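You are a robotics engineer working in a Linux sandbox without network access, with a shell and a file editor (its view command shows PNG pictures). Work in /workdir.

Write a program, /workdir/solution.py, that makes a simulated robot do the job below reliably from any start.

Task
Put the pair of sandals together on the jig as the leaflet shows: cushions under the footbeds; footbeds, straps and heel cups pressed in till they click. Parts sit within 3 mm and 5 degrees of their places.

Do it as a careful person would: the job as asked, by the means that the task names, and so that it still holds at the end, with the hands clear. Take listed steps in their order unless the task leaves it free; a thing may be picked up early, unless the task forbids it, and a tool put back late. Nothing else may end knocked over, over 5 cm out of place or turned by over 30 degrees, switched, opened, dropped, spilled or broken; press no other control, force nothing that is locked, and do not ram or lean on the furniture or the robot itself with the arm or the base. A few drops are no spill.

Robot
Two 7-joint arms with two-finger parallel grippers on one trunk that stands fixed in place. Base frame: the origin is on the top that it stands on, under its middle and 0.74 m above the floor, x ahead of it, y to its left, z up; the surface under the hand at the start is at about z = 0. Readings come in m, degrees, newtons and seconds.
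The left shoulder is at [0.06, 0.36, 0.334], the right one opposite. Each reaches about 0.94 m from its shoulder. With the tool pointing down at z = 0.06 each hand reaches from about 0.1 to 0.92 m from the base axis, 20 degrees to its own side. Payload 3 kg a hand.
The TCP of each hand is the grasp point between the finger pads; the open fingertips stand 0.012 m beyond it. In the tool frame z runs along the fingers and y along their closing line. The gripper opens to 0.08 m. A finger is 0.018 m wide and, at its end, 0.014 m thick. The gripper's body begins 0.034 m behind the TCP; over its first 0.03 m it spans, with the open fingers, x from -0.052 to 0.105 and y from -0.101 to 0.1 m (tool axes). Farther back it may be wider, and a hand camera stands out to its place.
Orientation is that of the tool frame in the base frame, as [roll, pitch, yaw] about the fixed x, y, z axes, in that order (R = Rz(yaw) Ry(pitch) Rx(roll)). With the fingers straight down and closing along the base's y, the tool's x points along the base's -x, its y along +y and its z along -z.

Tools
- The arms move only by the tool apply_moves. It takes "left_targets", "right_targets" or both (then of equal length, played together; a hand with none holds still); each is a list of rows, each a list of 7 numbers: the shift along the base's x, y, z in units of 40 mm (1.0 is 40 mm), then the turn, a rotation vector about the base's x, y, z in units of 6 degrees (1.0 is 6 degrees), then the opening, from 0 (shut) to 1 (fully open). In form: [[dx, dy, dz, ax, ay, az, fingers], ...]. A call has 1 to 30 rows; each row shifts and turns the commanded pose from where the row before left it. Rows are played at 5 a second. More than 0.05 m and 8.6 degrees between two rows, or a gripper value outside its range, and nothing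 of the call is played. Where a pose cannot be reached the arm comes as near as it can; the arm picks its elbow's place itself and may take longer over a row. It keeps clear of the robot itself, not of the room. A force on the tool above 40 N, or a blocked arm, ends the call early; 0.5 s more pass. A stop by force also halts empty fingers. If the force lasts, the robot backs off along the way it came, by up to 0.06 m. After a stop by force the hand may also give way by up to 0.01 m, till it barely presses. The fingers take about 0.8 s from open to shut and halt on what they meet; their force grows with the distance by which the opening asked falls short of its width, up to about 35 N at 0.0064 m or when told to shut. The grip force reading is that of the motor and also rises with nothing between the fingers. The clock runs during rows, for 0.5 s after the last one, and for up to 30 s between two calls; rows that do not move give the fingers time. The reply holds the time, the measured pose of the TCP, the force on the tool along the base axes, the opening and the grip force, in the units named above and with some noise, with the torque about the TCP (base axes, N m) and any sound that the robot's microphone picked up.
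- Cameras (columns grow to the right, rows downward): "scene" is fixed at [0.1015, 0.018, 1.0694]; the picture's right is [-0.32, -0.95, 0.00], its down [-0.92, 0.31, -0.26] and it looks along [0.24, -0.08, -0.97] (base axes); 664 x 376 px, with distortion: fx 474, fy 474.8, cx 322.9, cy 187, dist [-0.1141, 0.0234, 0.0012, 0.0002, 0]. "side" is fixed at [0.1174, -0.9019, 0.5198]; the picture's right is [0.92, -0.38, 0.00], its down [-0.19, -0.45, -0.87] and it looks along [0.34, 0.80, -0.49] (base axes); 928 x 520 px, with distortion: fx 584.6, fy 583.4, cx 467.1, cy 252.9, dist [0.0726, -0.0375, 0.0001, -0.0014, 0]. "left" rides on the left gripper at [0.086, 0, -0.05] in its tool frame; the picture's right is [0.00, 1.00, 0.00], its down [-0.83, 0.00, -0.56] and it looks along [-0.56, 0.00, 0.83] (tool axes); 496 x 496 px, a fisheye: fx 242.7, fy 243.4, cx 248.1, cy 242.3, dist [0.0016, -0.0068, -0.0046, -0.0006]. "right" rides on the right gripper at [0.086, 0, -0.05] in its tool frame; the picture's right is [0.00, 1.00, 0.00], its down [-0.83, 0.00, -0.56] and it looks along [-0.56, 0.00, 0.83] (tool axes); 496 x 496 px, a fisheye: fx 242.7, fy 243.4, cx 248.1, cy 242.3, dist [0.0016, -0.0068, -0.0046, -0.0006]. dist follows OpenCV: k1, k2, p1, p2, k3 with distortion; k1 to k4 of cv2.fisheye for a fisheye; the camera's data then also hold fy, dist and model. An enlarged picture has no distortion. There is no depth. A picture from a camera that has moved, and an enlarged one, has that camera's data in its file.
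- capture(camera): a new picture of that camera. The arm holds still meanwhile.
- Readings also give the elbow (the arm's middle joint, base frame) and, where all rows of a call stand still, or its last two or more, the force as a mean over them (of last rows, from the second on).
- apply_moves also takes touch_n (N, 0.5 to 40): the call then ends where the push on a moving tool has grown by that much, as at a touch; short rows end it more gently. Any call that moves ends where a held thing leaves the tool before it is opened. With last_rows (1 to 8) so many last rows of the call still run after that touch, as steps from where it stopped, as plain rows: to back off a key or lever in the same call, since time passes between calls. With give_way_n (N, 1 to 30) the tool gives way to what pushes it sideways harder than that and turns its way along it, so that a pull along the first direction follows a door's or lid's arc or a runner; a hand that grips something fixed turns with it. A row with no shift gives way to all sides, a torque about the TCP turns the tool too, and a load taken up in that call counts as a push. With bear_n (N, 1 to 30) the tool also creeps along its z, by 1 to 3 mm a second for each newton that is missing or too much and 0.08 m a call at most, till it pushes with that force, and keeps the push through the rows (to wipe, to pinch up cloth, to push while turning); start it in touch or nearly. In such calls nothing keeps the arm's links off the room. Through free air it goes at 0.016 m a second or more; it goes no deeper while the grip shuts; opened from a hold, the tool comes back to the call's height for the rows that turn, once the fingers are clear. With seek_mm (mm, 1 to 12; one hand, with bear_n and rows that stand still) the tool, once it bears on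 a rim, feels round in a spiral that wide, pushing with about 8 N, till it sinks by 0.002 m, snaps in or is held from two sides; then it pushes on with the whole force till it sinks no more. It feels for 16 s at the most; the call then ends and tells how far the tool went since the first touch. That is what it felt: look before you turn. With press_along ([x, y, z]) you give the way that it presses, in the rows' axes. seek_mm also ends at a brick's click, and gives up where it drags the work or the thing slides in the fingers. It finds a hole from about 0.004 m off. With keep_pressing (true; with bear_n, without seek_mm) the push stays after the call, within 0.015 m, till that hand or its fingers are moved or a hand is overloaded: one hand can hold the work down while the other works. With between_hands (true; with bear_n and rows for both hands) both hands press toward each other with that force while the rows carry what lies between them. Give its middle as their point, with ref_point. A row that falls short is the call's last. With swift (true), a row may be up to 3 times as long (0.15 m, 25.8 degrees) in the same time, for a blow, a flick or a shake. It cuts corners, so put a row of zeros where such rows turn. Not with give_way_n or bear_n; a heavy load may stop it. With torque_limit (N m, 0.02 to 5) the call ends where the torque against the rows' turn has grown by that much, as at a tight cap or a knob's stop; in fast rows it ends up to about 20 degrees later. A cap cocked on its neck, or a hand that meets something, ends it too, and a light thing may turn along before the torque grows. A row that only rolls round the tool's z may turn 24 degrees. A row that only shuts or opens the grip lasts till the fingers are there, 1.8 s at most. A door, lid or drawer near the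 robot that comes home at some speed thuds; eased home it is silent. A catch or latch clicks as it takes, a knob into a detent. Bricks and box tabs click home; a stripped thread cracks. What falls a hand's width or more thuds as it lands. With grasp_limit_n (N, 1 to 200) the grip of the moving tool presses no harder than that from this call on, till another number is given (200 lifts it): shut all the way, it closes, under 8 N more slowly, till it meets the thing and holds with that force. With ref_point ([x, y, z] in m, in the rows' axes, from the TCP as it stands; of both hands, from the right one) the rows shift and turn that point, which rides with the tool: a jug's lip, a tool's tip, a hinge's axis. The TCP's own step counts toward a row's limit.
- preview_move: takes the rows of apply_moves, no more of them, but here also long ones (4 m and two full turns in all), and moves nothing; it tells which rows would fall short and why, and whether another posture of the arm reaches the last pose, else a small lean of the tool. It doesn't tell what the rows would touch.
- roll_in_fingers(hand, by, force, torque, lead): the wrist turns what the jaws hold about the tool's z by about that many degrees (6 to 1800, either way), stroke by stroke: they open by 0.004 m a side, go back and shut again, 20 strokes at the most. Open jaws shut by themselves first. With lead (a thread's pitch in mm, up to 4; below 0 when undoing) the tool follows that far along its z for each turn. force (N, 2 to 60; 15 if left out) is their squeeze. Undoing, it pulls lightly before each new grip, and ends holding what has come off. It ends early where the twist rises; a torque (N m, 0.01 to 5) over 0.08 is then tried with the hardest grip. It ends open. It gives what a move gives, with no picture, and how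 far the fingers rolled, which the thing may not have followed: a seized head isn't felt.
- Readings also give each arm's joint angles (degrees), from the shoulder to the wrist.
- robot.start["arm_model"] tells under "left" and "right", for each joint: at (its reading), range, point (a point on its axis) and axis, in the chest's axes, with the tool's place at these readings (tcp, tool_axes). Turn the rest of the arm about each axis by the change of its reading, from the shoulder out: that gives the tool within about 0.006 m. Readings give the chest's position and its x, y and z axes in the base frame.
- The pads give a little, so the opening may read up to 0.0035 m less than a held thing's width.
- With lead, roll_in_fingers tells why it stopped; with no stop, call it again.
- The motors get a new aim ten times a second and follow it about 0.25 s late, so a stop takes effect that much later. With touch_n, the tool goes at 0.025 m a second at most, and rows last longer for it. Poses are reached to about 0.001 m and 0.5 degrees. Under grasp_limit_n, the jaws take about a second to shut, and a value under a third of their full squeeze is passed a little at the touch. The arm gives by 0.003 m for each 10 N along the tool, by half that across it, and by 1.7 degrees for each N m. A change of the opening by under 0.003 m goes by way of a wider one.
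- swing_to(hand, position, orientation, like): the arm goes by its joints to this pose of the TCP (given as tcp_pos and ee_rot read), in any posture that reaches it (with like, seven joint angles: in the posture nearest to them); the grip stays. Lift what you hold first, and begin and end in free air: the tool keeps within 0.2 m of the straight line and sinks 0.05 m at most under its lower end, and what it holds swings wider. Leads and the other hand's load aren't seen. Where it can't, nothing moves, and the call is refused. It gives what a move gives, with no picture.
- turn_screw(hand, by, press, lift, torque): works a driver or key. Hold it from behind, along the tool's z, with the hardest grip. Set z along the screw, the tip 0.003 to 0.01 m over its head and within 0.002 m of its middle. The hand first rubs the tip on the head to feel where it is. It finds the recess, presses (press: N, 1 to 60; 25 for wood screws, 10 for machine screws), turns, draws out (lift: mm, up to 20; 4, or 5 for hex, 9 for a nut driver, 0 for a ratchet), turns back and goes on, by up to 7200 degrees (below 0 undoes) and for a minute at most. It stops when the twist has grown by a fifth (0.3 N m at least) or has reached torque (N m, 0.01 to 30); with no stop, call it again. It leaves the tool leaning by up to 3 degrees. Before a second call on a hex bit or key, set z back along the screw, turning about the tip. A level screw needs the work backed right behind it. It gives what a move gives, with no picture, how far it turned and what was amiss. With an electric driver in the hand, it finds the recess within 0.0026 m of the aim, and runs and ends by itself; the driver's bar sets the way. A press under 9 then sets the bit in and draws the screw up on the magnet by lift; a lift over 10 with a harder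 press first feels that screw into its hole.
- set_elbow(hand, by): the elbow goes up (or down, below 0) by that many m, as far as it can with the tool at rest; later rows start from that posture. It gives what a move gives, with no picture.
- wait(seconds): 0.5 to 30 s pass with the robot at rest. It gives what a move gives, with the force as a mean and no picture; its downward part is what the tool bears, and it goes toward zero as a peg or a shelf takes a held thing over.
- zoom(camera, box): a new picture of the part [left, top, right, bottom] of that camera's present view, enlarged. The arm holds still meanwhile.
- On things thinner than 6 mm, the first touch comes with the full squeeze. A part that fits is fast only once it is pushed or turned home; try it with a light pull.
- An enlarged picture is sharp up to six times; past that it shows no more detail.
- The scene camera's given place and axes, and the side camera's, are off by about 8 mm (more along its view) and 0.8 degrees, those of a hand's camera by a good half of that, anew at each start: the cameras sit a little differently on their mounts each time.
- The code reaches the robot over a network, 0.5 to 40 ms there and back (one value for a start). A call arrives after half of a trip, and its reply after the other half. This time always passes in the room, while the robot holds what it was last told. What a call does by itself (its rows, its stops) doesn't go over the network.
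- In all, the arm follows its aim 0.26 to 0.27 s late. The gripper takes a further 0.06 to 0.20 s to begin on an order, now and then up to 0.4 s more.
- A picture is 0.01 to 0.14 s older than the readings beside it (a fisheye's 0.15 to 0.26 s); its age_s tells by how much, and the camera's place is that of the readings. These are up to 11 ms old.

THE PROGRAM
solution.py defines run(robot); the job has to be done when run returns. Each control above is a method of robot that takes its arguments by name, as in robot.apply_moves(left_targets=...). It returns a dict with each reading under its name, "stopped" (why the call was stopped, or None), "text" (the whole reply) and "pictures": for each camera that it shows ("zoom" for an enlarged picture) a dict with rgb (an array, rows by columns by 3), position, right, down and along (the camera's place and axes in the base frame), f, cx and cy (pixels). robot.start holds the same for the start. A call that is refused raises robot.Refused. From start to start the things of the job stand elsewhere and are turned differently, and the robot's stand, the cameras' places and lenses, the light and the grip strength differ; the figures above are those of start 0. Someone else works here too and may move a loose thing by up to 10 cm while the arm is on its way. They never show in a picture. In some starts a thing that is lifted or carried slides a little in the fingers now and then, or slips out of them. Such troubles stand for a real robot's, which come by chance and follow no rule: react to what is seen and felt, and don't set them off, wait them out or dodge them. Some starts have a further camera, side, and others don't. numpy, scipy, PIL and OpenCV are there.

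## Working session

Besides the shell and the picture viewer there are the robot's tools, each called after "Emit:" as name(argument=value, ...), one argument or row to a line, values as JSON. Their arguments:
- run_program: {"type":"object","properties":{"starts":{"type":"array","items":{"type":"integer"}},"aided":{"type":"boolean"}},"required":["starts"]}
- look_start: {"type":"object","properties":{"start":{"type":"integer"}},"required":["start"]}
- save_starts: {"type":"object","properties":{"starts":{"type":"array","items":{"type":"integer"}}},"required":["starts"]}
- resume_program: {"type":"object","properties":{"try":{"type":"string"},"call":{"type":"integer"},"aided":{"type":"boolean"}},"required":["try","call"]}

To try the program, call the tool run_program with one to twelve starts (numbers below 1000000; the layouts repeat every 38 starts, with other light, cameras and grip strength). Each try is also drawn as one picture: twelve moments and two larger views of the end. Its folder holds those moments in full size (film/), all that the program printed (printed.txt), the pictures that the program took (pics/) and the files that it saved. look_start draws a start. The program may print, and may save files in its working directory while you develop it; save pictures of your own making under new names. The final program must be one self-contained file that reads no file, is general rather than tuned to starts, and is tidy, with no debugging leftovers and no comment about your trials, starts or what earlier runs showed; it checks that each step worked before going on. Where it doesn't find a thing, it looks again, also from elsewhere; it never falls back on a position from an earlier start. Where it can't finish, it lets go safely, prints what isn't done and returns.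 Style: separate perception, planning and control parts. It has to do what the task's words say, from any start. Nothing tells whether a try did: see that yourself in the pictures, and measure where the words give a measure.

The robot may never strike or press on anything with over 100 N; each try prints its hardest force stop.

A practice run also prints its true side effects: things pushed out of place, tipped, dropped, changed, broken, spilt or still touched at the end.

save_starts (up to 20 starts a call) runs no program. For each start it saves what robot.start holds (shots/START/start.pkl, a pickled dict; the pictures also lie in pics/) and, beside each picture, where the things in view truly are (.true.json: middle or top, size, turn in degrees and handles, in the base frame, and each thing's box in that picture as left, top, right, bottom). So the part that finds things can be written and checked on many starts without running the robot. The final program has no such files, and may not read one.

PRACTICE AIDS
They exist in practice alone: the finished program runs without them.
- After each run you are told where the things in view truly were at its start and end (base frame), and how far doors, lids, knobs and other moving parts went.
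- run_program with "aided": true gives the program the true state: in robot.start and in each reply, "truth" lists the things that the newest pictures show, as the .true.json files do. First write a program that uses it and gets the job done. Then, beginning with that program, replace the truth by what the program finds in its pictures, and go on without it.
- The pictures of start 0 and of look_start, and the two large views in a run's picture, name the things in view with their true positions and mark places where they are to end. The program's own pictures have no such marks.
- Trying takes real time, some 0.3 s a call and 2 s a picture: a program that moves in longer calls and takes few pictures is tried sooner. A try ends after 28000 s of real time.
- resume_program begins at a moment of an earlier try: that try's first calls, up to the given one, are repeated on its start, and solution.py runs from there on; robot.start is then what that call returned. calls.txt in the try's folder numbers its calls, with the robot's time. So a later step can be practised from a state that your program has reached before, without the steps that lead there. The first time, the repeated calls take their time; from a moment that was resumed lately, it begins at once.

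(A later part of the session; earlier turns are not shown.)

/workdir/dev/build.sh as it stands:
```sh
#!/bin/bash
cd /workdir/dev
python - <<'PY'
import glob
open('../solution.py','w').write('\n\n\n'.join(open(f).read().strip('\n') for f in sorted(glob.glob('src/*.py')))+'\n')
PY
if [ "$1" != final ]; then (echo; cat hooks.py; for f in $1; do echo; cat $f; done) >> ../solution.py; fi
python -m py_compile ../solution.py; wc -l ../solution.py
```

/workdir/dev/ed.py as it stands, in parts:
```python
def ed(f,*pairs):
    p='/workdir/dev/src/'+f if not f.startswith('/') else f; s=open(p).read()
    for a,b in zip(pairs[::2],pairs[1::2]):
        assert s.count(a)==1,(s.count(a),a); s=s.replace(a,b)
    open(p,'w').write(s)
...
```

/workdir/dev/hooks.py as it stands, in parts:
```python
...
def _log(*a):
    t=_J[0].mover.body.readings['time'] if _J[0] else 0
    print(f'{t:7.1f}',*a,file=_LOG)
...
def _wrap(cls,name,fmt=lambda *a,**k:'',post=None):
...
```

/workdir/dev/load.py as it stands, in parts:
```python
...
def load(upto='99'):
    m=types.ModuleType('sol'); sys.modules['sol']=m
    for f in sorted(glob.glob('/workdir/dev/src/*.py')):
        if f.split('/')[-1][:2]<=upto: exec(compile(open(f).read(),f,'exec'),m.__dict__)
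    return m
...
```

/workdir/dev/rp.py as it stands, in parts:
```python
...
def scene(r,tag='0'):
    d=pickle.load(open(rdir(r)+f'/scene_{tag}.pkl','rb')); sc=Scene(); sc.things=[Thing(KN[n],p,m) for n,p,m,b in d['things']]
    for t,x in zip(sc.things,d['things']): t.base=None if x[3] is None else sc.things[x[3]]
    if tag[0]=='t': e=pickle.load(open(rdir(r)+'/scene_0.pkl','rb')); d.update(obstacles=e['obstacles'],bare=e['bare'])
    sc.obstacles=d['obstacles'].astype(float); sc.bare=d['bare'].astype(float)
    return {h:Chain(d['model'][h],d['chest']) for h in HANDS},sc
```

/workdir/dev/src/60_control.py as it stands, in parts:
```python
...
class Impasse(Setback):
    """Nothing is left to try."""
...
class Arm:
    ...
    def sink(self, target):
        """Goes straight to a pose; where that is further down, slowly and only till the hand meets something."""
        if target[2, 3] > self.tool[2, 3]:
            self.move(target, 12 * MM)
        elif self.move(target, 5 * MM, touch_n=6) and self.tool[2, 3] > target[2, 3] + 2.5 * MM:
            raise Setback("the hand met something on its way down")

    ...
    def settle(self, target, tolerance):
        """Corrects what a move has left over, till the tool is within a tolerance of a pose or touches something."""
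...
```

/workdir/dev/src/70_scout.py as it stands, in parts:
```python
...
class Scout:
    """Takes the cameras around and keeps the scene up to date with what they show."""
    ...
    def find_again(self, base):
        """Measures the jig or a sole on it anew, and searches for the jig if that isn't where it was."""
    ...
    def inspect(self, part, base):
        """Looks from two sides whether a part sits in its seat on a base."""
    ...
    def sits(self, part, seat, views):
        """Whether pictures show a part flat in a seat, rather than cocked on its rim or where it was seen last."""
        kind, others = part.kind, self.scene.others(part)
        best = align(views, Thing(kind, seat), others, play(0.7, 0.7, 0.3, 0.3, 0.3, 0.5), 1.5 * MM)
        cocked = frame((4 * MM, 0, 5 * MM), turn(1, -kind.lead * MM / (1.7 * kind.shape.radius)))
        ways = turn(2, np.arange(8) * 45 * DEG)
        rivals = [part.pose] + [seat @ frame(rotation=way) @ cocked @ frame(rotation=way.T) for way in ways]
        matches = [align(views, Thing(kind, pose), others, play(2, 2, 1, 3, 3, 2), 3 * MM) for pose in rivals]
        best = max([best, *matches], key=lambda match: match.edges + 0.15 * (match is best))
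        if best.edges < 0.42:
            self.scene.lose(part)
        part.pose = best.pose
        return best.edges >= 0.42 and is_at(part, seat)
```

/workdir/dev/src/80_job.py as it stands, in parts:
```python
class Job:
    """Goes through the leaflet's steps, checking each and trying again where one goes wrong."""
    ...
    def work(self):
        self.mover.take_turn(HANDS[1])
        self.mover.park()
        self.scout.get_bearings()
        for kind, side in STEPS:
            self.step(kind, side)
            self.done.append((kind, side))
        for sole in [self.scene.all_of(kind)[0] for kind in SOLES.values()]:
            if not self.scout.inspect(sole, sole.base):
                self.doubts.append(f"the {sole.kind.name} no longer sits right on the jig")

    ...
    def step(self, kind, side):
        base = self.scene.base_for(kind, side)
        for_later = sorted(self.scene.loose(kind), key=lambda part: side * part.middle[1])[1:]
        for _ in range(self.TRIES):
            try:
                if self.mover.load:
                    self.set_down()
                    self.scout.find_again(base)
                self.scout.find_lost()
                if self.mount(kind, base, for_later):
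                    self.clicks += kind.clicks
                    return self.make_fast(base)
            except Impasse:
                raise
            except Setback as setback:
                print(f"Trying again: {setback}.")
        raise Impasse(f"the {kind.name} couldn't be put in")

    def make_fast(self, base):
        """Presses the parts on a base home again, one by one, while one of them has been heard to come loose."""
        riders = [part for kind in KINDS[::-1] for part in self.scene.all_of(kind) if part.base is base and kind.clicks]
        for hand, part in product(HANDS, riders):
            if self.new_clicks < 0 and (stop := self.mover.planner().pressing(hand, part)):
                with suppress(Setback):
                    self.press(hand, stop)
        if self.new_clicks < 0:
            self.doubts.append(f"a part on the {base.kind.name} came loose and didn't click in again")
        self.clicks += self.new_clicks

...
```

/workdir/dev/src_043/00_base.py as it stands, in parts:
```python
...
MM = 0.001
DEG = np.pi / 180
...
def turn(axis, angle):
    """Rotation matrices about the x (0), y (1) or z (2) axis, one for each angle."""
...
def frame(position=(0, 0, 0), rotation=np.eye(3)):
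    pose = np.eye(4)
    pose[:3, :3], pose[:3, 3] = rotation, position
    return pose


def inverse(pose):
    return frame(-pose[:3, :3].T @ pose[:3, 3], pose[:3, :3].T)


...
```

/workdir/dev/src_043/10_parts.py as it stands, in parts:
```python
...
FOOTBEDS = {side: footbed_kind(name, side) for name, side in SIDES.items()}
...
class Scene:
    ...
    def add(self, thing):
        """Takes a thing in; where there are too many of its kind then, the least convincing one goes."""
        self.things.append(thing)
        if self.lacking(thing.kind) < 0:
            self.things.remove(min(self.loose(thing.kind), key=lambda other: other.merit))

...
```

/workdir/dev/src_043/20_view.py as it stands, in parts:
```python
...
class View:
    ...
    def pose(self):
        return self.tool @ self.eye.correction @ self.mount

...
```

```bash
cd /workdir/dev && cat ed.py && python - <<'E'
from ed import *
ed('80_job.py',
"""                    self.scout.find_again(base)
""","""                    self.scout.find_again(base)
                    if kind in FOOTBEDS.values():
                        self.redo_cushions(base, side)
""",
"""    def make_fast(self, base):
""","""    def redo_cushions(self, base, side):
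        \"\"\"Goes through the steps of a sole's cushions again, as one that isn't quite in keeps the footbed out.\"\"\"
        for cushion in [part for part in self.scene.things if part.base is base and part.kind.drop]:
            cushion.base = None
            self.step(cushion.kind, side)

    def make_fast(self, base):
""",
"""            if not self.scout.inspect(sole, sole.base):
""","""            if not any(self.scout.inspect(sole, sole.base) for _ in range(3)):
""")
ed('70_scout.py',
"""        cocked = frame((4 * MM, 0, 5 * MM), turn(1, -kind.lead * MM / (1.7 * kind.shape.radius)))
        ways = turn(2, np.arange(8) * 45 * DEG)
        rivals = [part.pose] + [seat @ frame(rotation=way) @ cocked @ frame(rotation=way.T) for way in ways]
""","""        slope, rivals = kind.lead * MM / (1.7 * kind.shape.radius), [part.pose]
        for times, way in product((1, 1.6), turn(2, np.arange(8) * 45 * DEG)):
            cocked = frame((4 * MM, 0, times * 5 * MM), turn(1, -times * slope))
            rivals.append(seat @ frame(rotation=way) @ cocked @ frame(rotation=way.T))
""")
E
grep -n "^STEPS" -A8 src/10_parts.py; cat src/10_parts.py | sed -n 250,420p
```

```text
def ed(f,*pairs):
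    p='/workdir/dev/src/'+f if not f.startswith('/') else f; s=open(p).read()
    for a,b in zip(pairs[::2],pairs[1::2]):
        assert s.count(a)==1,(s.count(a),a); s=s.replace(a,b)
    open(p,'w').write(s)
def between(f,a,b,new):
    p='/workdir/dev/src/'+f; s=open(p).read(); i=s.index(a); j=s.index(b,i+1) if b else len(s)
    open(p,'w').write(s[:i]+new+s[j:])
302:STEPS = ([(SOLES[side], side) for side in SIDES.values()]
303-         + [(kind, side) for side in SIDES.values() for kind in CUSHIONS]
304-         + [(FOOTBEDS[side], side) for side in SIDES.values()]
305-         + list(product(STRAPS + [CUP], SIDES.values())))
306-
307-
308-def resting(kind, rotation):
309-    """The pose in which a part, turned so, touches the table with its middle over the origin."""
310-    middle, foot = rotation @ kind.shape.middle, (kind.shape.skin @ rotation[2]).min()
    return Kind(name + " sole", sole_shape(side), colour, holds, (SOLE_AHEAD, -side * SOLE_ASIDE, JIG_TOP), 11)


def footbed_kind(name, side):
    holds = [Hold((-21, -1.1 * side, 5), Y, 42, 9, 0), Hold((42, 0, 5), Y, 61, 9, 2),
             Hold((-54, 0, 5), Y, 45.5, 9, 2.5)]
    colour = Colour((-0.09, 0.14, -0.65), (0.07, 0.09, 0.5))
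    return Kind(name + " footbed", footbed_shape(side), colour, holds, (0, 0, SOLE_TOP), 8, crown=(21, 0, 8))


def cushion_kind(name, x, diameter, colour):
    outline = circle(0, 0, diameter / 2)
    shape = Shape(1.5).prism(outline, 0, 9, ends=(), sides=False)
    shape.chamfer(outline, 0, -Z, 1)
    shape.chamfer(outline, 9, Z, 1)
    holds = [Hold((0, 0, 6.5), Y, diameter, 9.5, 0), Hold((0, 0, 4.5), Y, diameter, 4, FLIMSY)]
    return Kind(name, shape, colour, holds, (x, 0, SOLE_TOP - 9), 9, ROUND, drop=7)


def strap_kind(name, x, span, height, colour):
    half, bow = span / 2, height - 24
    high = np.arctan(0.4 * bow / half)
    holds = [Hold((0, 0, 18 + height / 8), Y, span, 4.5, 0), Hold((0, 0, 21 + height / 7), Y, span, 4, 2),
             Hold((0, 0, 24 + bow * np.sin(high)), Y, span * np.cos(high), 11, 4.5),
             Hold((0, 0, height - 3), X, 16, 4, UNSURE)]
    for across, up in arc(0, 0, 1, 1, np.linspace(0, np.pi, 7)):
        point = (0, (half - 1.5) * across, 24 + (bow - 1.5) * up)
        holds += [Hold(point, X, 16, 2, FLIMSY), Hold(point, unit(across / half * Y + up / bow * Z), 4, 4, FLIMSY + 1)]
    seat = (x, 0, SOLE_TOP - TAB_DEPTH)
    return Kind(name, strap_shape(span, height), colour, holds, seat, TAB_DEPTH, 2, [X, -X], crown=(0, 0, height))


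def cup_kind():
    holds = [Hold((-6, 0, 29), Y, 52, 8, 0), Hold((-27, 0, 42), X, 4.5, 3, UNSURE), Hold((-6, 0, 21), Y, 52, 5, FLIMSY)]
    for ahead, across in arc(0, 0, 1, 1, np.linspace(90, 270, 7) * DEG):
        place, axis = np.array([[21.5 * ahead - 6, 24.5 * across]]), ahead * X + across * Y
        holds += [Hold((*place[0], z), axis, 4, 4, FLIMSY + 1) for z in (20, cup_rim(place)[0] - 8)]
    seat = (-63, 0, SOLE_TOP - TAB_DEPTH)
    return Kind("heel cup", cup_shape(), NAVY, holds, seat, TAB_DEPTH, 1, [X, -X], crown=(-24, 0, 52))


JIG = Kind("jig", jig_shape(), Colour((0.22, -0.39, -0.1), (0.05, 0.09, 0.5)))
SOLES = {side: sole_kind(name, side) for name, side in SIDES.items()}
FOOTBEDS = {side: footbed_kind(name, side) for name, side in SIDES.items()}
CUSHIONS = [cushion_kind("heel cushion", -58, 28, Colour((0.83, -0.3, -0.6), (0.24, 0.13, 0.6))),
            cushion_kind("ball cushion", 40, 36, Colour((0.45, -0.88, -0.35), (0.12, 0.24, 0.6)))]
STRAPS = [strap_kind("toe strap", 42, 71, 44, NAVY),
          strap_kind("instep strap", 0, 56, 55.5, Colour((-0.6, -0.03, -0.6), (0.28, 0.09, 0.6))),
          strap_kind("ankle strap", -40, 54, 64.5, Colour((-0.01, -0.03, -0.33), (0.045, 0.07, 0.35)))]
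CUP = cup_kind()
KINDS = [*SOLES.values(), *FOOTBEDS.values(), *CUSHIONS, *STRAPS, CUP]
# The leaflet's steps: each is a kind of part and the side of the sandal that gets it.
STEPS = ([(SOLES[side], side) for side in SIDES.values()]
         + [(kind, side) for side in SIDES.values() for kind in CUSHIONS]
         + [(FOOTBEDS[side], side) for side in SIDES.values()]
         + list(product(STRAPS + [CUP], SIDES.values())))


def resting(kind, rotation):
    """The pose in which a part, turned so, touches the table with its middle over the origin."""
    middle, foot = rotation @ kind.shape.middle, (kind.shape.skin @ rotation[2]).min()
    return frame((-middle[0], -middle[1], -foot), rotation)


def rests(kind):
    """The usual poses of a kind of part on the table, the upright one first."""
    return [resting(kind, turn(1, np.arctan2(down[0], -down[2]))) for down in [-Z, *kind.undersides]]


def attitudes(kind, height):
    """Poses of a kind of part, with its middle at a height, tipped in all ways that look different."""
    period = 2 * np.pi / kind.turns
    rotations = [turn(1, tilt) @ turn(2, bearing)
                 for tilt in np.arange(0, 91 if kind.turns == ROUND else 181, 18) * DEG
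                 for bearing in np.linspace(0, period, int(19.9 * abs(np.sin(tilt)) / kind.turns) + 1, endpoint=False)]
    return [frame(height * Z - rotation @ kind.shape.middle, rotation) for rotation in rotations]


def twins(kind, pose):
    """The poses in which a part looks just as in this one."""
    return [pose @ frame(rotation=turn(2, 2 * np.pi * index / kind.turns)) for index in range(kind.turns)]


def deviation(kind, pose, place):
    """How far a part is from a place, and by what angle it is turned from it."""
    shift = length(carry(pose, kind.shape.middle) - carry(place, kind.shape.middle))
    if kind.turns == ROUND:
        return shift, np.arcsin(min(1, length(np.cross(pose[:3, 2], place[:3, 2]))))
    return shift, min(length(difference(twin, place)[1]) for twin in twins(kind, pose))


class Thing:
    """A part or the jig, where it is believed to be. A part that sits in its place has a base: the jig or a sole."""

    def __init__(self, kind, pose, merit=0):
        self.kind, self.pose, self.merit, self.base = kind, pose, merit, None

    @property
    def middle(self):
        return carry(self.pose, self.kind.shape.middle)

    @property
    def skin(self):
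        return carry(self.pose, self.kind.shape.skin)

    @property
    def sparse_skin(self):
        return carry(self.pose, self.kind.shape.sparse_skin)


class Scene:
    """What is known of the table."""

    def __init__(self):
        self.things = []                    # the jig and the parts
        self.lost = []                      # parts that have to be looked for, where they were last
        self.obstacles = np.zeros((0, 3))   # points on all else
        self.bare = np.zeros((0, 3))        # points of the table on which nothing else stands

    def others(self, *things):
        return [thing for thing in self.things if thing not in things]

    def all_of(self, kind):
        return [thing for thing in self.things if thing.kind is kind]

    def loose(self, *kinds):
        return [thing for kind in kinds for thing in self.all_of(kind) if thing.base is None]

    def lacking(self, kind):
        return max(1, sum(wanted is kind for wanted, _ in STEPS)) - len(self.all_of(kind))

    def add(self, thing):
        """Takes a thing in; where there are too many of its kind then, the least convincing one goes."""
        self.things.append(thing)
        if self.lacking(thing.kind) < 0:
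            self.things.remove(min(self.loose(thing.kind), key=lambda other: other.merit))

    def lose(self, part):
        self.things = self.others(part)
        self.lost.append(part)

    def base_for(self, kind, side):
        return self.all_of(JIG if kind is SOLES[side] else SOLES[side])[0]

    def move(self, thing, pose):
        """Gives a thing a new pose; what sits on it goes along."""
        for rider in self.things:
            if rider.base is thing:
                self.move(rider, pose @ inverse(thing.pose) @ rider.pose)
        thing.pose = pose

    def is_cluttered(self, thing):
        """Whether the table is known and hardly any of it is bare around a thing."""
        ring = thing.middle * (1, 1, 0) + turn(2, np.arange(0, 360, 15) * DEG) @ X * (thing.kind.shape.radius + 0.02)
        return len(self.bare) > 0 and (cKDTree(self.bare).query(ring)[0] < 8 * MM).mean() < 0.3

    def skins(self, *left_out):
        return np.concatenate([np.zeros((0, 3))] + [thing.skin for thing in self.others(*left_out)])

    def points(self, *left_out):
        return np.concatenate([self.obstacles, self.skins(*left_out)])


def seat_on(base, kind):
    return base.pose @ frame(np.multiply(kind.seat, MM))


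def is_at(part, seat):
    """Whether a part is as near to a seat as it can only be when it sits in it."""
    shift, angle = deviation(part.kind, part.pose, seat)
    return max(shift, angle * part.kind.shape.radius) < 3.5 * MM
```

```bash
cd /workdir/dev && cat > cock2.py <<'E'
# ---- test: cocked cushions that go unnoticed ----
_wrap(Job,'jog'); _wrap(Scout,'inspect'); _wrap(Scout,'find_again'); _wrap(Job,'redo_cushions')
_fi=Job.feel_in; _seen=set(); _rng=np.random.default_rng(os.getpid()); _blind=[]
_which={2+_rng.integers(2),4+_rng.integers(2)}
def _f(self,base,on_base):
    kind=self.mover.load.part.kind; arm=self.mover.arm
    if not kind.drop or len(self.done) in _seen or len(self.done) not in _which: return _fi(self,base,on_base)
    _seen.add(len(self.done)); a=_rng.uniform(0,2*np.pi); r=_rng.uniform(2.2,3.5)*MM
    tool=lambda h: frame((r*np.cos(a),r*np.sin(a),h))@base.pose@on_base@inverse(self.mover.load.pose)
    _log('COCK',round(a/DEG),round(r/MM,1)); _blind.append(1)
    arm.sink(tool(10*MM)); arm.settle(tool(3.5*MM),.6*MM)
Job.feel_in=_f
_si=Scout.sits
def _sits(self,*a):
    if _blind: _blind.clear(); return True
    return _si(self,*a)
Scout.sits=_sits
_st=Job.step
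def _s(self,kind,side):
    if len(self.done)==8: raise Impasse('TEST END')
    return _st(self,kind,side)
Job.step=_s
E
./build.sh cock2.py
```

```text
2482 ../solution.py
```

Emit:
run_program(
  starts=[86,87,88,89],
  aided=true,
)

```text
start 86: the program ran to its end; ended at 658 s after 624 calls; force stops 0; side effects: none; picture: runs/046_start86/film.png
truly, at the start (base frame, m): sandal jig middle [0.335, -0.14, 0.016], turned -90.0 degrees; left sandal sole middle [0.331, 0.035, 0.014], turned -5.0 degrees; heel cushion middle [0.163, -0.004, 0.005], turned -149.0 degrees; ball cushion middle [0.381, 0.213, 0.005], turned -29.0 degrees; right sandal sole middle [0.24, -0.307, 0.014], turned 0.0 degrees; heel cushion middle [0.311, -0.523, 0.005], turned 25.0 degrees; ball cushion middle [0.39, -0.475, 0.005], turned -159.0 degrees; left footbed middle [0.323, 0.135, 0.004], turned 1.0 degrees; toe strap middle [0.447, 0.235, 0.022], turned -151.0 degrees; instep strap middle [0.514, 0.225, 0.028], turned -44.0 degrees; ankle strap middle [0.501, -0.12, 0.032], turned 7.0 degrees; heel cup middle [0.475, 0.109, 0.026], turned -18.0 degrees; right footbed middle [0.256, -0.408, 0.004], turned 5.0 degrees; toe strap middle [0.478, -0.325, 0.022], turned -42.0 degrees; instep strap middle [0.481, -0.497, 0.028], turned -153.0 degrees; ankle strap middle [0.393, -0.324, 0.032], turned 1.0 degrees
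truly, at the end (base frame, m): sandal jig middle [0.335, -0.14, 0.016], turned -90.0 degrees; left sandal sole middle [0.342, -0.085, 0.035], turned 0.0 degrees; heel cushion middle [0.285, -0.084, 0.036], turned -91.0 degrees; ball cushion middle [0.382, -0.084, 0.036], turned -88.0 degrees; right sandal sole middle [0.343, -0.196, 0.035], turned 0.0 degrees; heel cushion middle [0.286, -0.196, 0.036], turned 177.0 degrees; ball cushion middle [0.383, -0.195, 0.036], turned -160.0 degrees; left footbed middle [0.343, -0.085, 0.045], turned 0.0 degrees; toe strap middle [0.447, 0.235, 0.022], turned -151.0 degrees; instep strap middle [0.514, 0.225, 0.028], turned -44.0 degrees; ankle strap middle [0.501, -0.12, 0.032], turned 7.0 degrees; heel cup middle [0.475, 0.109, 0.026], turned -18.0 degrees; right footbed middle [0.344, -0.196, 0.045], turned 1.0 degrees; toe strap middle [0.478, -0.325, 0.022], turned -42.0 degrees; instep strap middle [0.481, -0.497, 0.028], turned -153.0 degrees; ankle strap middle [0.393, -0.324, 0.032], turned 1.0 degrees
Trying again: the right sole slipped out of the fingers.
Trying again: the left footbed doesn't go into its place.
Giving up: TEST END.
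Not done: the left sandal lacks its toe strap; the right sandal lacks its toe strap; the left sandal lacks its instep strap; the right sandal lacks its instep strap; the left sandal lacks its ankle strap; the right sandal lacks its ankle strap; the left sandal lacks its heel cup; the right sandal lacks its heel cup.

start 87: the program ran to its end; ended at 583 s after 576 calls; force stops 0; side effects: none; picture: runs/046_start87/film.png
truly, at the start (base frame, m): sandal jig middle [0.335, -0.14, 0.016], turned -90.0 degrees; left sandal sole middle [0.313, 0.03, 0.014], turned 1.0 degrees; heel cushion middle [0.31, 0.235, 0.005], turned 11.0 degrees; ball cushion middle [0.432, 0.254, 0.005], turned 76.0 degrees; right sandal sole middle [0.352, -0.315, 0.014], turned 4.0 degrees; heel cushion middle [0.57, -0.496, 0.005], turned 147.0 degrees; ball cushion middle [0.323, -0.517, 0.005], turned 136.0 degrees; left footbed middle [0.267, 0.148, 0.004], turned -8.0 degrees; toe strap middle [0.504, 0.166, 0.022], turned 101.0 degrees; instep strap middle [0.454, 0.083, 0.028], turned -12.0 degrees; ankle strap middle [0.495, -0.014, 0.032], turned -5.0 degrees; heel cup middle [0.414, 0.172, 0.026], turned 31.0 degrees; right footbed middle [0.328, -0.43, 0.004], turned 2.0 degrees; toe strap middle [0.129, -0.157, 0.022], turned 5.0 degrees; instep strap middle [0.588, -0.413, 0.028], turned -16.0 degrees; ankle strap middle [0.492, -0.136, 0.032], turned 27.0 degrees
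truly, at the end (base frame, m): sandal jig middle [0.335, -0.14, 0.016], turned -90.0 degrees; left sandal sole middle [0.344, -0.084, 0.035], turned 0.0 degrees; heel cushion middle [0.286, -0.083, 0.036], turned -113.0 degrees; ball cushion middle [0.384, -0.084, 0.036], turned 2.0 degrees; right sandal sole middle [0.344, -0.196, 0.035], turned 0.0 degrees; heel cushion middle [0.286, -0.197, 0.036], turned -59.0 degrees; ball cushion middle [0.383, -0.197, 0.036], turned -30.0 degrees; left footbed middle [0.344, -0.084, 0.045], turned -1.0 degrees; toe strap middle [0.504, 0.166, 0.022], turned 101.0 degrees; instep strap middle [0.454, 0.083, 0.028], turned -12.0 degrees; ankle strap middle [0.495, -0.014, 0.032], turned -5.0 degrees; heel cup middle [0.414, 0.172, 0.026], turned 31.0 degrees; right footbed middle [0.345, -0.196, 0.045], turned 0.0 degrees; toe strap middle [0.129, -0.157, 0.022], turned 5.0 degrees; instep strap middle [0.588, -0.413, 0.028], turned -16.0 degrees; ankle strap middle [0.492, -0.136, 0.032], turned 27.0 degrees
Trying again: the left footbed doesn't go into its place.
Giving up: TEST END.
Not done: the left sandal lacks its toe strap; the right sandal lacks its toe strap; the left sandal lacks its instep strap; the right sandal lacks its instep strap; the left sandal lacks its ankle strap; the right sandal lacks its ankle strap; the left sandal lacks its heel cup; the right sandal lacks its heel cup.

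start 88: the program ran to its end; ended at 613 s after 577 calls; force stops 0; side effects: none; picture: runs/046_start88/film.png
truly, at the start (base frame, m): sandal jig middle [0.335, 0.01, 0.016], turned -90.0 degrees; left sandal sole middle [0.315, 0.182, 0.014], turned 0.0 degrees; heel cushion middle [0.16, 0.256, 0.005], turned -21.0 degrees; ball cushion middle [0.084, 0.221, 0.005], turned 36.0 degrees; right sandal sole middle [0.328, -0.165, 0.014], turned 2.0 degrees; heel cushion middle [0.299, -0.376, 0.005], turned -70.0 degrees; ball cushion middle [0.471, -0.359, 0.005], turned 163.0 degrees; left footbed middle [0.326, 0.287, 0.004], turned 1.0 degrees; toe strap middle [0.488, 0.401, 0.022], turned -37.0 degrees; instep strap middle [0.379, 0.364, 0.028], turned 178.0 degrees; ankle strap middle [0.505, 0.133, 0.032], turned 10.0 degrees; heel cup middle [0.507, 0.294, 0.026], turned 73.0 degrees; right footbed middle [0.314, -0.287, 0.004], turned 10.0 degrees; toe strap middle [0.602, -0.27, 0.022], turned -60.0 degrees; instep strap middle [0.492, -0.153, 0.028], turned 87.0 degrees; ankle strap middle [0.494, -0.049, 0.032], turned -6.0 degrees
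truly, at the end (base frame, m): sandal jig middle [0.335, 0.01, 0.016], turned -90.0 degrees; left sandal sole middle [0.344, 0.066, 0.035], turned 0.0 degrees; heel cushion middle [0.286, 0.067, 0.036], turned 9.0 degrees; ball cushion middle [0.383, 0.065, 0.036], turned -128.0 degrees; right sandal sole middle [0.342, -0.046, 0.035], turned 0.0 degrees; heel cushion middle [0.284, -0.046, 0.036], turned -131.0 degrees; ball cushion middle [0.382, -0.047, 0.036], turned -121.0 degrees; left footbed middle [0.344, 0.066, 0.045], turned -1.0 degrees; toe strap middle [0.488, 0.401, 0.022], turned -37.0 degrees; instep strap middle [0.379, 0.364, 0.028], turned 178.0 degrees; ankle strap middle [0.505, 0.133, 0.032], turned 10.0 degrees; heel cup middle [0.507, 0.294, 0.026], turned 73.0 degrees; right footbed middle [0.343, -0.046, 0.045], turned 0.0 degrees; toe strap middle [0.602, -0.27, 0.022], turned -60.0 degrees; instep strap middle [0.492, -0.153, 0.028], turned 87.0 degrees; ankle strap middle [0.494, -0.049, 0.032], turned -6.0 degrees
Trying again: the left footbed doesn't go into its place.
Trying again: the right footbed isn't where it was.
Giving up: TEST END.
Not done: the left sandal lacks its toe strap; the right sandal lacks its toe strap; the left sandal lacks its instep strap; the right sandal lacks its instep strap; the left sandal lacks its ankle strap; the right sandal lacks its ankle strap; the left sandal lacks its heel cup; the right sandal lacks its heel cup.

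start 89: the program ran to its end; ended at 441 s after 424 calls; force stops 0; side effects: none; picture: runs/046_start89/film.png
truly, at the start (base frame, m): sandal jig middle [0.335, -0.09, 0.016], turned -90.0 degrees; left sandal sole middle [0.31, 0.083, 0.014], turned 1.0 degrees; heel cushion middle [0.113, 0.049, 0.005], turned 86.0 degrees; ball cushion middle [0.149, 0.236, 0.005], turned -94.0 degrees; right sandal sole middle [0.265, -0.271, 0.014], turned 0.0 degrees; heel cushion middle [0.315, -0.461, 0.005], turned -133.0 degrees; ball cushion middle [0.481, -0.279, 0.005], turned -169.0 degrees; left footbed middle [0.331, 0.192, 0.004], turned 2.0 degrees; toe strap middle [0.588, 0.288, 0.022], turned -89.0 degrees; instep strap middle [0.521, 0.278, 0.028], turned 162.0 degrees; ankle strap middle [0.484, -0.015, 0.032], turned -5.0 degrees; heel cup middle [0.475, 0.111, 0.026], turned 133.0 degrees; right footbed middle [0.258, -0.369, 0.004], turned -2.0 degrees; toe strap middle [0.572, -0.382, 0.022], turned 46.0 degrees; instep strap middle [0.402, -0.423, 0.028], turned 110.0 degrees; ankle strap middle [0.489, -0.163, 0.032], turned 18.0 degrees
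truly, at the end (base frame, m): sandal jig middle [0.335, -0.09, 0.016], turned -90.0 degrees; left sandal sole middle [0.343, -0.035, 0.035], turned 0.0 degrees; heel cushion middle [0.285, -0.035, 0.036], turned 57.0 degrees; ball cushion middle [0.383, -0.035, 0.036], turned -32.0 degrees; right sandal sole middle [0.345, -0.145, 0.035], turned 0.0 degrees; heel cushion middle [0.286, -0.144, 0.036], turned 45.0 degrees; ball cushion middle [0.385, -0.146, 0.036], turned 175.0 degrees; left footbed middle [0.344, -0.035, 0.045], turned 0.0 degrees; toe strap middle [0.588, 0.288, 0.022], turned -89.0 degrees; instep strap middle [0.521, 0.278, 0.028], turned 162.0 degrees; ankle strap middle [0.484, -0.015, 0.032], turned -5.0 degrees; heel cup middle [0.475, 0.111, 0.026], turned 133.0 degrees; right footbed middle [0.345, -0.145, 0.045], turned 0.0 degrees; toe strap middle [0.572, -0.382, 0.022], turned 46.0 degrees; instep strap middle [0.402, -0.423, 0.028], turned 110.0 degrees; ankle strap middle [0.489, -0.163, 0.032], turned 18.0 degrees
Giving up: TEST END.
Not done: the left sandal lacks its toe strap; the right sandal lacks its toe strap; the left sandal lacks its instep strap; the right sandal lacks its instep strap; the left sandal lacks its ankle strap; the right sandal lacks its ankle strap; the left sandal lacks its heel cup; the right sandal lacks its heel cup.
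```

```bash
cd /workdir/runs && for s in 86 87 88 89; do echo == $s; grep "COCK\|SETBACK\|redo\|footbed 1\|footbed -1" 046_start$s/dev.txt | cut -c1-120; done; cd ../dev; cat endtruth.py; timeout 100 python endtruth.py 046; cp -r src src_046
```

```text
== 86
  217.7 SETBACK in pick : the right sole slipped out of the fingers [  41.   57.   40.   86.  -14.   55. -103.]
  371.0 COCK 336 3.3
  404.0 COCK 65 2.3
  456.3 step ======== left footbed -1 real 551 cpu 109
  529.4 SETBACK in insert : the left footbed doesn't go into its place [ 69.   4. -23. 154.  16.  32.  32.]
  544.4 redo_cushions 
  628.3 step ======== right footbed 1 real 752 cpu 116
== 87
  280.8 COCK 357 2.6
  375.0 COCK 197 2.8
  382.5 step ======== left footbed -1 real 459 cpu 68
  444.7 SETBACK in insert : the left footbed doesn't go into its place [  27.    0.   19.  162.  -16.   15. -118.]
  460.1 redo_cushions 
  537.1 step ======== right footbed 1 real 646 cpu 75
== 88
  290.3 COCK 224 3.1
  326.3 COCK 4 2.2
  364.5 step ======== left footbed -1 real 424 cpu 57
  431.5 SETBACK in insert : the left footbed doesn't go into its place [  47.   17.   11.  134.    2.   33. -125.]
  447.2 redo_cushions 
  527.0 step ======== right footbed 1 real 616 cpu 64
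  535.3 SETBACK in pick : the right footbed isn't where it was [ 53.  48.  20.  91. -22.  45. -87.]
== 89
  270.5 COCK 265 2.7
  335.3 COCK 48 2.8
  371.0 step ======== left footbed -1 real 460 cpu 74
  398.1 step ======== right footbed 1 real 492 cpu 75
import pickle,sys,glob,numpy as np
def loadall(p):
    out=[]
    with open(p,'rb') as f:
        while True:
            try: out.append(pickle.load(f))
            except EOFError: return out
SEAT={'heel cushion':(-58,1),'ball cushion':(40,1),'footbed':(0,10),'toe strap':(42,16.5),'instep strap':(0,22.3),'ankle strap':(-40,26.8),'heel cup':(-77.5,20.5)}
for pat in sys.argv[1:]:
  for r in sorted(glob.glob(f'/workdir/runs/{pat}*')):
    try: F=loadall(r+'/fits.pkl')
    except Exception as e: continue
    last={}
    for f in F:
        T=f['truth'] or []
        soles=[t for t in T if 'sole' in t['name'] and t['centre'][2]>.03]
        for s in soles:
            for t in T:
                n=t['name'].replace('left ','').replace('right ','')
                if n in SEAT:
                    a=np.radians(s['yaw']); R=np.array([[np.cos(a),np.sin(a),0],[-np.sin(a),np.cos(a),0],[0,0,1]])
                    d=R@(np.array(t['centre'])-s['centre'])*1000-(SEAT[n][0],0,SEAT[n][1])
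                    if np.linalg.norm(d)<8: last[s['name'][0]+' '+n]=(d.round(0),t['tilt'],(t['yaw']-s['yaw']+90)%180-90)
    print(r[-11:],' | '.join(f"{k[:7]} {d.astype(int)} t{t} y{y:.0f}" for k,(d,t,y) in last.items() if (t>1 or np.abs(d).max()>1 or (abs(y)>2 and 'cush' not in k))),len(last))
046_start86 r heel  [ 1 -1  2] t10 y-3 5
046_start87  5
046_start88 r heel  [2 1 5] t22 y53 5
046_start89  5
```

```bash
cd /workdir/dev && cat src/00_base.py && sed -n 1,250p src/10_parts.py
```

```text
"""Puts a pair of sandals together on their jig, in the order of the leaflet.

The file has these parts: geometry, the models of the parts, perception (pictures to poses and obstacles),
planning (grasps, postures and ways), control (the robot's calls) and the job that ties them together.
Lengths are in metres, angles in radians and poses are 4 x 4 matrices in the base frame, unless said otherwise.
"""
from collections import namedtuple
from contextlib import contextmanager, suppress
from dataclasses import dataclass
from functools import cached_property, partial
from itertools import islice, product

import cv2
import numpy as np
from scipy.interpolate import CubicSpline
from scipy.ndimage import label
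from scipy.sparse.csgraph import dijkstra
from scipy.spatial import cKDTree
from scipy.spatial.transform import Rotation

MM = 0.001
DEG = np.pi / 180
HANDS = ("left", "right")
X, Y, Z = np.eye(3)

# ======================================================================================================================
# Geometry
# ======================================================================================================================


def turn(axis, angle):
    """Rotation matrices about the x (0), y (1) or z (2) axis, one for each angle."""
    angle = np.asarray(angle, float)
    i, j = (axis + 1) % 3, (axis + 2) % 3
    matrix = np.zeros(angle.shape + (3, 3))
    matrix[..., axis, axis] = 1
    matrix[..., i, i] = matrix[..., j, j] = np.cos(angle)
    matrix[..., j, i] = np.sin(angle)
    matrix[..., i, j] = -np.sin(angle)
    return matrix


def frame(position=(0, 0, 0), rotation=np.eye(3)):
    pose = np.eye(4)
    pose[:3, :3], pose[:3, 3] = rotation, position
    return pose


def inverse(pose):
    return frame(-pose[:3, :3].T @ pose[:3, 3], pose[:3, :3].T)


def carry(pose, points):
    """Points given in the frame of a pose, as seen from outside it."""
    return np.asarray(points) @ pose[:3, :3].T + pose[:3, 3]


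def raised(pose, height):
    return frame((0, 0, height)) @ pose


def nudge(step):
    """The small motion that is given as a shift followed by a rotation vector."""
    return frame(step[:3], Rotation.from_rotvec(step[3:]).as_matrix())


def difference(start, end):
    """The shift and the rotation vector, in base axes, that take one pose to another."""
    return end[:3, 3] - start[:3, 3], Rotation.from_matrix(end[:3, :3] @ start[:3, :3].T).as_rotvec()


def length(vectors):
    return np.linalg.norm(vectors, axis=-1)


def unit(vectors):
    return vectors / np.maximum(length(vectors), 1e-12)[..., None]


def dot(a, b):
    return np.einsum("...i,...i->...", a, b)


def lean(pose):
    """The angle between a pose's z axis and straight up."""
    return np.arccos(np.clip(pose[2, 2], -1, 1))


def lattice(*axes):
    return np.stack(np.meshgrid(*axes, indexing="ij"), -1).reshape(-1, len(axes))


def thinned(points, spacing):
    return points[np.unique(np.floor(points / spacing), axis=0, return_index=True)[1]]


def spread_out(points, spacing, count):
    """The first few points that keep a spacing from those before them."""
    chosen = []
    while len(points) and len(chosen) < count:
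        chosen.append(points[0])
        points = points[length(points - points[0]) > spacing]
    return chosen


def crossing(starts, ends, low, high):
    """At which shares of their lengths lines enter and leave a box."""
    a, b = (np.array([low, high])[:, None] - starts) / (ends - starts + 1e-12)
    return np.minimum(a, b).max(-1).clip(0, 1), np.maximum(a, b).min(-1).clip(0, 1)


def box_skin(low, high, spacing):
    points = lattice(*[np.linspace(a, b, int((b - a) / spacing) + 2) for a, b in zip(low, high)])
    return points[(np.isclose(points, low) | np.isclose(points, high)).any(1)]


# ======================================================================================================================
# Model of the hand, in the tool frame
# ======================================================================================================================

DOWN = np.diag([-1.0, 1.0, -1.0])
WIDEST, FINGERTIP = 80 * MM, 12.5 * MM
CAMERA_MOUNT = frame((0.0863, 0, -0.0508), turn(2, 90 * DEG) @ turn(0, -34.2 * DEG))
PALM_BOXES = MM * np.array([
    [(-21, -101, -50), (21, 101, -34)],
    [(-31, -103, -108), (31, 103, -50)],
    [(-53, -19, -82), (-30, 19, -44)],
    [(74, -20, -84), (98, 20, -47)],
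    [(98, -20, -84), (109, 20, -57)],
    [(30, -14, -115), (80, 14, -62)],
    [(-47, -90, -160), (47, 47, -108)],
])
FINGER_BOXES = MM * np.array([
    [(-9, 0, -5), (9, 15, 12.5)],
    [(-10, 1, -14), (10, 21, -5)],
    [(-11, 2, -34), (11, 27, -14)],
])
PALM_SKIN = np.concatenate([box_skin(low, high, 8 * MM) for low, high in PALM_BOXES])
FINGER_SKIN = np.concatenate([box_skin(low, high, 3.5 * MM) for low, high in FINGER_BOXES])


def finger_skin(opening):
    one = FINGER_SKIN + (0, opening / 2, 0)
    return np.concatenate([one, one * (1, -1, 1)])


def hand_boxes(opening):
    one = FINGER_BOXES + (0, opening / 2, 0)
    return np.concatenate([PALM_BOXES, one, np.sort(one * (1, -1, 1), axis=1)])


# ======================================================================================================================
# Models of the parts, in mm: x points to the toes and z up from the surface that a part stands on
# ======================================================================================================================

RIGHT_SOLE = [
    (-96.9, 0), (-92.6, -15.9), (-80.4, -27.1), (-64.5, -31.9), (-47.8, -32.2), (-31.1, -31.1), (-14.4, -31.7),
    (2.1, -34.5), (18.5, -37.7), (35.1, -39.8), (51.8, -39.1), (67.6, -34.1), (80.9, -24), (91, -10.7), (96.8, 4.8),
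    (94.3, 21.1), (83.3, 33.4), (67.6, 38.9), (50.9, 40.1), (34.2, 39.4), (17.6, 37.7), (1.2, 34.3), (-14.8, 29.7),
    (-23, 28.6), (-31.3, 29.5), (-47.7, 32.5), (-64.4, 32.1), (-80.2, 27), (-92.5, 15.9)]
RIGHT_FOOTBED = [
    (-86.6, 0), (-83.6, -10.7), (-75.1, -18), (-64.4, -21.2), (-53.2, -22.5), (-41.9, -22.3), (-30.7, -21.6),
    (-19.4, -21.8), (-8.2, -22.9), (3, -23.6), (8.7, -23.8), (14, -25.6), (19, -28), (24.5, -29.1), (35.7, -30.3),
    (47, -30.1), (58, -27.7), (67.8, -22.3), (76, -14.5), (82.5, -5.4), (86.6, 5.1), (85.6, 16.2), (78.8, 24.9),
    (68.4, 29.2), (57.3, 30.8), (46, 30.8), (34.8, 30.3), (23.6, 29.3), (18.1, 27.9), (13.2, 25.2), (7.8, 23.8),
    (2.1, 23.7), (-8.8, 21.5), (-19.9, 19.4), (-31.1, 20.1), (-42.2, 22.3), (-53.4, 23), (-64.6, 21.5), (-75.2, 17.9),
    (-83.7, 10.7)]
STUDS = (-20, 73)
POCKETS = ((-58, 14.7), (40, 18.7))
SIDE_SLOTS = ((42, 34, 17.4), (0, 26.5, 17.4), (-40, 25.5, 17.4), (-69, 24.5, 11.4))
RIGHT_PINS = ((-91, -25.5), (-91, 25.5), (75.1, -35.3), (89.7, 34.6))
JIG_TOP, SOLE_TOP, TAB_DEPTH = 21, 20, 11.5
SOLE_AHEAD, SOLE_ASIDE = 8, 56
SIDES = {"left": -1, "right": 1}
TINTED, PLAIN, DRAWN = range(3)
ROUND = 12


def smooth_outline(points, side):
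    """A closed curve through the points of a right part's outline, mirrored for a left one."""
    points = np.array(points + points[:1])
    run = np.r_[0, np.cumsum(length(np.diff(points, axis=0)))]
    curve = CubicSpline(run, points, bc_type="periodic")(np.linspace(0, run[-1], 170, endpoint=False))
    return (curve * (1, side))[::side]


def arc(x, y, half_width, half_height, angles):
    return np.c_[x + half_width * np.cos(angles), y + half_height * np.sin(angles)]


def circle(x, y, radius):
    return arc(x, y, radius, radius, np.linspace(0, 2 * np.pi, int(14 + 2.5 * radius), endpoint=False))


def rectangle(x, y, width, height):
    return (x, y) + np.array([(-1, -1), (1, -1), (1, 1), (-1, 1)]) * (width / 2, height / 2)


class Shape:
    """A body made of prisms: samples of its edges, points on its skin and the space that it fills.

    An edge sample holds a point, the edge's direction, the normals of the two faces that meet there and a style:
    TINTED where the body has its own colour, PLAIN where it has not, DRAWN for a dark line on a face.
    """
    PIXELS_PER_MM = 4

    def __init__(self, spacing=2.5):
        self.spacing = spacing
        self.edges, self.styles = np.zeros((0, 4, 3)), np.zeros(0, int)
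        self.faces, self.prisms, self.pockets = [], [], []

    def _walk(self, outline):
        """Points along an anticlockwise outline, with its direction and outward normal there."""
        corners = np.c_[outline, np.zeros(len(outline))]
        sides = np.roll(corners, -1, 0) - corners
        counts = np.maximum(1, np.round(length(sides) / self.spacing)).astype(int)
        shares = np.concatenate([(np.arange(count) + 0.5) / count for count in counts])[:, None]
        along = unit(sides).repeat(counts, 0)
        return corners.repeat(counts, 0) + shares * sides.repeat(counts, 0), along, np.cross(along, (0, 0, 1))

    def _add_edges(self, points, along, normal_a, normal_b, style, order=(0, 1, 2)):
        samples = np.stack(np.broadcast_arrays(points * MM, along, normal_a, normal_b), 1)
        self.edges = np.concatenate([self.edges, samples[..., order]])
        self.styles = np.r_[self.styles, [style] * len(samples)]

    def prism(self, outline, low, high, style=TINTED, order=(0, 1, 2), ends=(-1, 1), sides=True):
        """Adds an outline drawn out from low to high, which may depend on the place; order names the body's axes."""
        roof = high if callable(high) else lambda places: np.full(len(places), high)
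        points, along, outward = self._walk(outline)
        if -1 in ends:
            self._add_edges(points + low * Z, along, -Z, outward, style, order)
        if 1 in ends:
            rising = unit(along + np.outer(roof(points + along) - roof(points), Z))
            rim = points + np.outer(roof(points), Z)
            self._add_edges(rim, rising, np.cross(outward, rising), outward, style, order)
        normals = np.cross(unit(np.c_[np.roll(outline, -1, 0) - outline, np.zeros(len(outline))]), Z)
        for index, (x, y, top) in enumerate(np.c_[outline, roof(outline)] if sides else ()):
            column = lattice([x], [y], np.arange(low + self.spacing / 2, top - 0.5, self.spacing))
            self._add_edges(column, Z, normals[index - 1], normals[index], style, order)
        corner = outline.min(0) - 1
        pixels = np.round((outline - corner) * self.PIXELS_PER_MM).astype(np.int32)
        mask = cv2.fillPoly(np.zeros(pixels.max(0) + 2, np.uint8), [np.flip(pixels, 1).copy()], 1) > 0
        self.prisms.append((mask, corner, low, roof, np.argsort(order)))
        inside = corner + 3 * np.argwhere(mask[::3 * self.PIXELS_PER_MM, ::3 * self.PIXELS_PER_MM])
        for height in (np.full(len(inside), low), roof(inside)):
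            self.faces.append(np.c_[inside, height][:, order] * MM)
        return self

    def chamfer(self, outline, height, up, size):
        points, along, outward = self._walk(outline)
        self._add_edges(points + height * Z - size * up, along, outward, unit(outward + up), TINTED)
        self._add_edges(points + height * Z - size * outward, along, up, unit(outward + up), TINTED)

    def hole(self, outline, height):
        points, along, outward = self._walk(outline)
        self._add_edges(points + (0, 0, height), along, (0, 0, 1), -outward, PLAIN)

    def pocket(self, x, radius, floor, height):
        self.hole(circle(x, 0, radius), height)
        self.pockets.append(MM * np.array([x, radius, floor]))
        for face in self.faces:
            inside = length(face[:, :2] - (x * MM, 0)) < radius * MM
            face[inside, 2] = np.minimum(face[inside, 2], floor * MM)

    def line(self, outline, height):
        points, along, _ = self._walk(outline)
        self._add_edges(points + (0, 0, height), along, (0, 0, 1), (0, 0, 1), DRAWN)

    @cached_property
    def skin(self):
        return np.concatenate([self.edges[:, 0]] + self.faces)

    @cached_property
    def sparse_skin(self):
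        return thinned(self.skin, 3 * self.spacing * MM)

    @cached_property
    def core(self):
        """Points just inside the body where it has its own colour."""
        points, _, normal_a, normal_b = self.edges[self.styles == TINTED].transpose(1, 0, 2)
        return thinned(points - 0.7 * self.spacing * MM * unit(normal_a + normal_b), 2 * self.spacing * MM)

    @cached_property
    def bounds(self):
        return np.array([self.skin.min(0), self.skin.max(0)])

    @cached_property
    def middle(self):
        return self.bounds.mean(0)

    @cached_property
    def centroid(self):
        points = lattice(*[np.arange(low + MM / 2, high, 1.5 * MM) for low, high in self.bounds.T])
        return points[self.contains(points)].mean(0)

    @cached_property
    def radius(self):
        return length(self.skin - self.middle).max()

    def contains(self, points):
        near = ((points > self.bounds[0]) & (points < self.bounds[1])).all(-1)
        for x, radius, floor in self.pockets:
            near &= (length(points[..., :2] - (x, 0)) > radius) | (points[..., 2] < floor)
        inside = np.zeros(near.sum(), bool)
        for mask, corner, low, roof, order in self.prisms:
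            local = points[near][:, order] / MM
            i, j = np.clip(np.round((local[:, :2] - corner) * self.PIXELS_PER_MM), 0, np.subtract(mask.shape, 1)).T
            between = (local[:, 2] > low) & (local[:, 2] < roof(local))
            inside |= mask[i.astype(int), j.astype(int)] & between
        near[near] = inside
        return near


def jig_shape():
    shape = Shape(4).prism(rectangle(0, 0, 236, 220), 0, JIG_TOP - 1)
    for side in SIDES.values():
        origin = np.array([SOLE_AHEAD, -side * SOLE_ASIDE])
        shape.line(origin + smooth_outline(RIGHT_SOLE, side), JIG_TOP - 0.4)
        for x, y in origin + np.multiply(RIGHT_PINS, (1, side)):
            shape.prism(circle(x, y, 2.7)[::2], JIG_TOP, JIG_TOP + 10.3, PLAIN, ends=(1,), sides=False)
    return shape


def sole_shape(side):
    shape = Shape(3).prism(smooth_outline(RIGHT_SOLE, side), 0, SOLE_TOP)
    for x in STUDS:
        shape.prism(circle(x, 0, 2.8)[::2], SOLE_TOP, SOLE_TOP + 8, PLAIN, ends=(1,), sides=False)
    for x, radius in POCKETS:
        shape.pocket(x, radius, SOLE_TOP - 9, SOLE_TOP)
    for (x, y, size), sign in product(SIDE_SLOTS, (1, -1)):
        shape.hole(rectangle(x, sign * y, size, 4.4), SOLE_TOP)
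    shape.hole(rectangle(-90.5, 0, 4.4, 15.4), SOLE_TOP)
    return shape


def footbed_shape(side):
    shape = Shape(3).prism(smooth_outline(RIGHT_FOOTBED, side), 0, 8)
    for x in STUDS:
        shape.hole(circle(x, 0, 4.8), 8)
    return shape


def strap_shape(span, height):
    half, angles = span / 2, np.linspace(0, np.pi, 33)
    outer, inner = arc(0, 24, half, height - 24, angles), arc(0, 24, half - 3, height - 27, angles[::-1])
    band = np.vstack([outer, (-half, 13), (3 - half, 13), inner, (half - 3, 13), (half, 13)])
    shape = Shape().prism(band, -8, 8, order=(2, 0, 1))
    for sign in (1, -1):
        shape.prism(rectangle(sign * (half - 1.5), 6.5, 3, 13), -8, 8, PLAIN, order=(2, 0, 1))
    return shape


def cup_rim(places):
    x, y = places[:, 0] + 6, places[:, 1]
    return 38.9 - 0.59 * x / np.where(x < 0, np.hypot(x / 21.5, y / 24.5), 1)


def cup_shape():
    angles = np.linspace(np.pi / 2, 3 * np.pi / 2, 29)
    outer, inner = arc(-6, 0, 23, 26, angles), arc(-6, 0, 20, 23, angles[::-1])
    shape = Shape().prism(np.vstack([(0, 26), outer, (0, -26), (0, -23), inner, (0, 23)]), 12.2, cup_rim)
    for tab in (rectangle(-6, 24.2, 10, 3), rectangle(-6, -24.2, 10, 3), rectangle(-27.5, 0, 3, 14)):
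        shape.prism(tab, 0, 13, PLAIN, ends=(-1,))
    return shape


# A hold: the point between the pads, the line along which they close, the part's width there, how far above that point
# the tool should be, how awkward the hold is, and how much wider the fingers have to open where they come in askew.
# At a cost of UNSURE the camera hardly sees how the part hangs, and from FLIMSY on the hold is good for carrying only.
Hold = namedtuple("Hold", "point axis width rise cost gape", defaults=[0])
UNSURE, FLIMSY = 5.9, 6
# A colour: log(red / green), log(blue / green) and the log of the brightness beside the table's, each with its spread.
Colour = namedtuple("Colour", "mean spread")
TABLE = Colour((0.08, -0.23, 0), (0.045, 0.08, 0.6))
NAVY = Colour((-0.11, 0.24, -1.05), (0.09, 0.14, 0.6))


@dataclass(eq=False)
class Kind:
    """A kind of part, with its lengths in mm."""
    name: str
    shape: Shape
    colour: Colour
    holds: list = ()
    seat: tuple = ()        # its place on the jig or the sole
    lead: float = 0         # how far it sinks into that place
    turns: int = 1          # in how many turns about z it looks the same, or ROUND
    undersides: list = ()   # the directions that may point down when it has tipped over
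    drop: float = 0         # how far above its place the fingers have to let go
    crown: tuple = ()       # where it can be pressed, if it is one that latches

    @property
    def clicks(self):
        return bool(self.crown)


def sole_kind(name, side):
    holds = [Hold((-22, -1.2 * side, 12), Y, 61, 4, 0), Hold((-56, 0, 12), Y, 65, 4, 1.5),
             Hold((40, 28, 17), Y, 23.5, 8, 4), Hold((40, -28, 17), Y, 23.5, 8, 4)]
    colour = Colour((0.04, -0.1, 0.2), (0.045, 0.055, 0.35))
    return Kind(name + " sole", sole_shape(side), colour, holds, (SOLE_AHEAD, -side * SOLE_ASIDE, JIG_TOP), 11)
```

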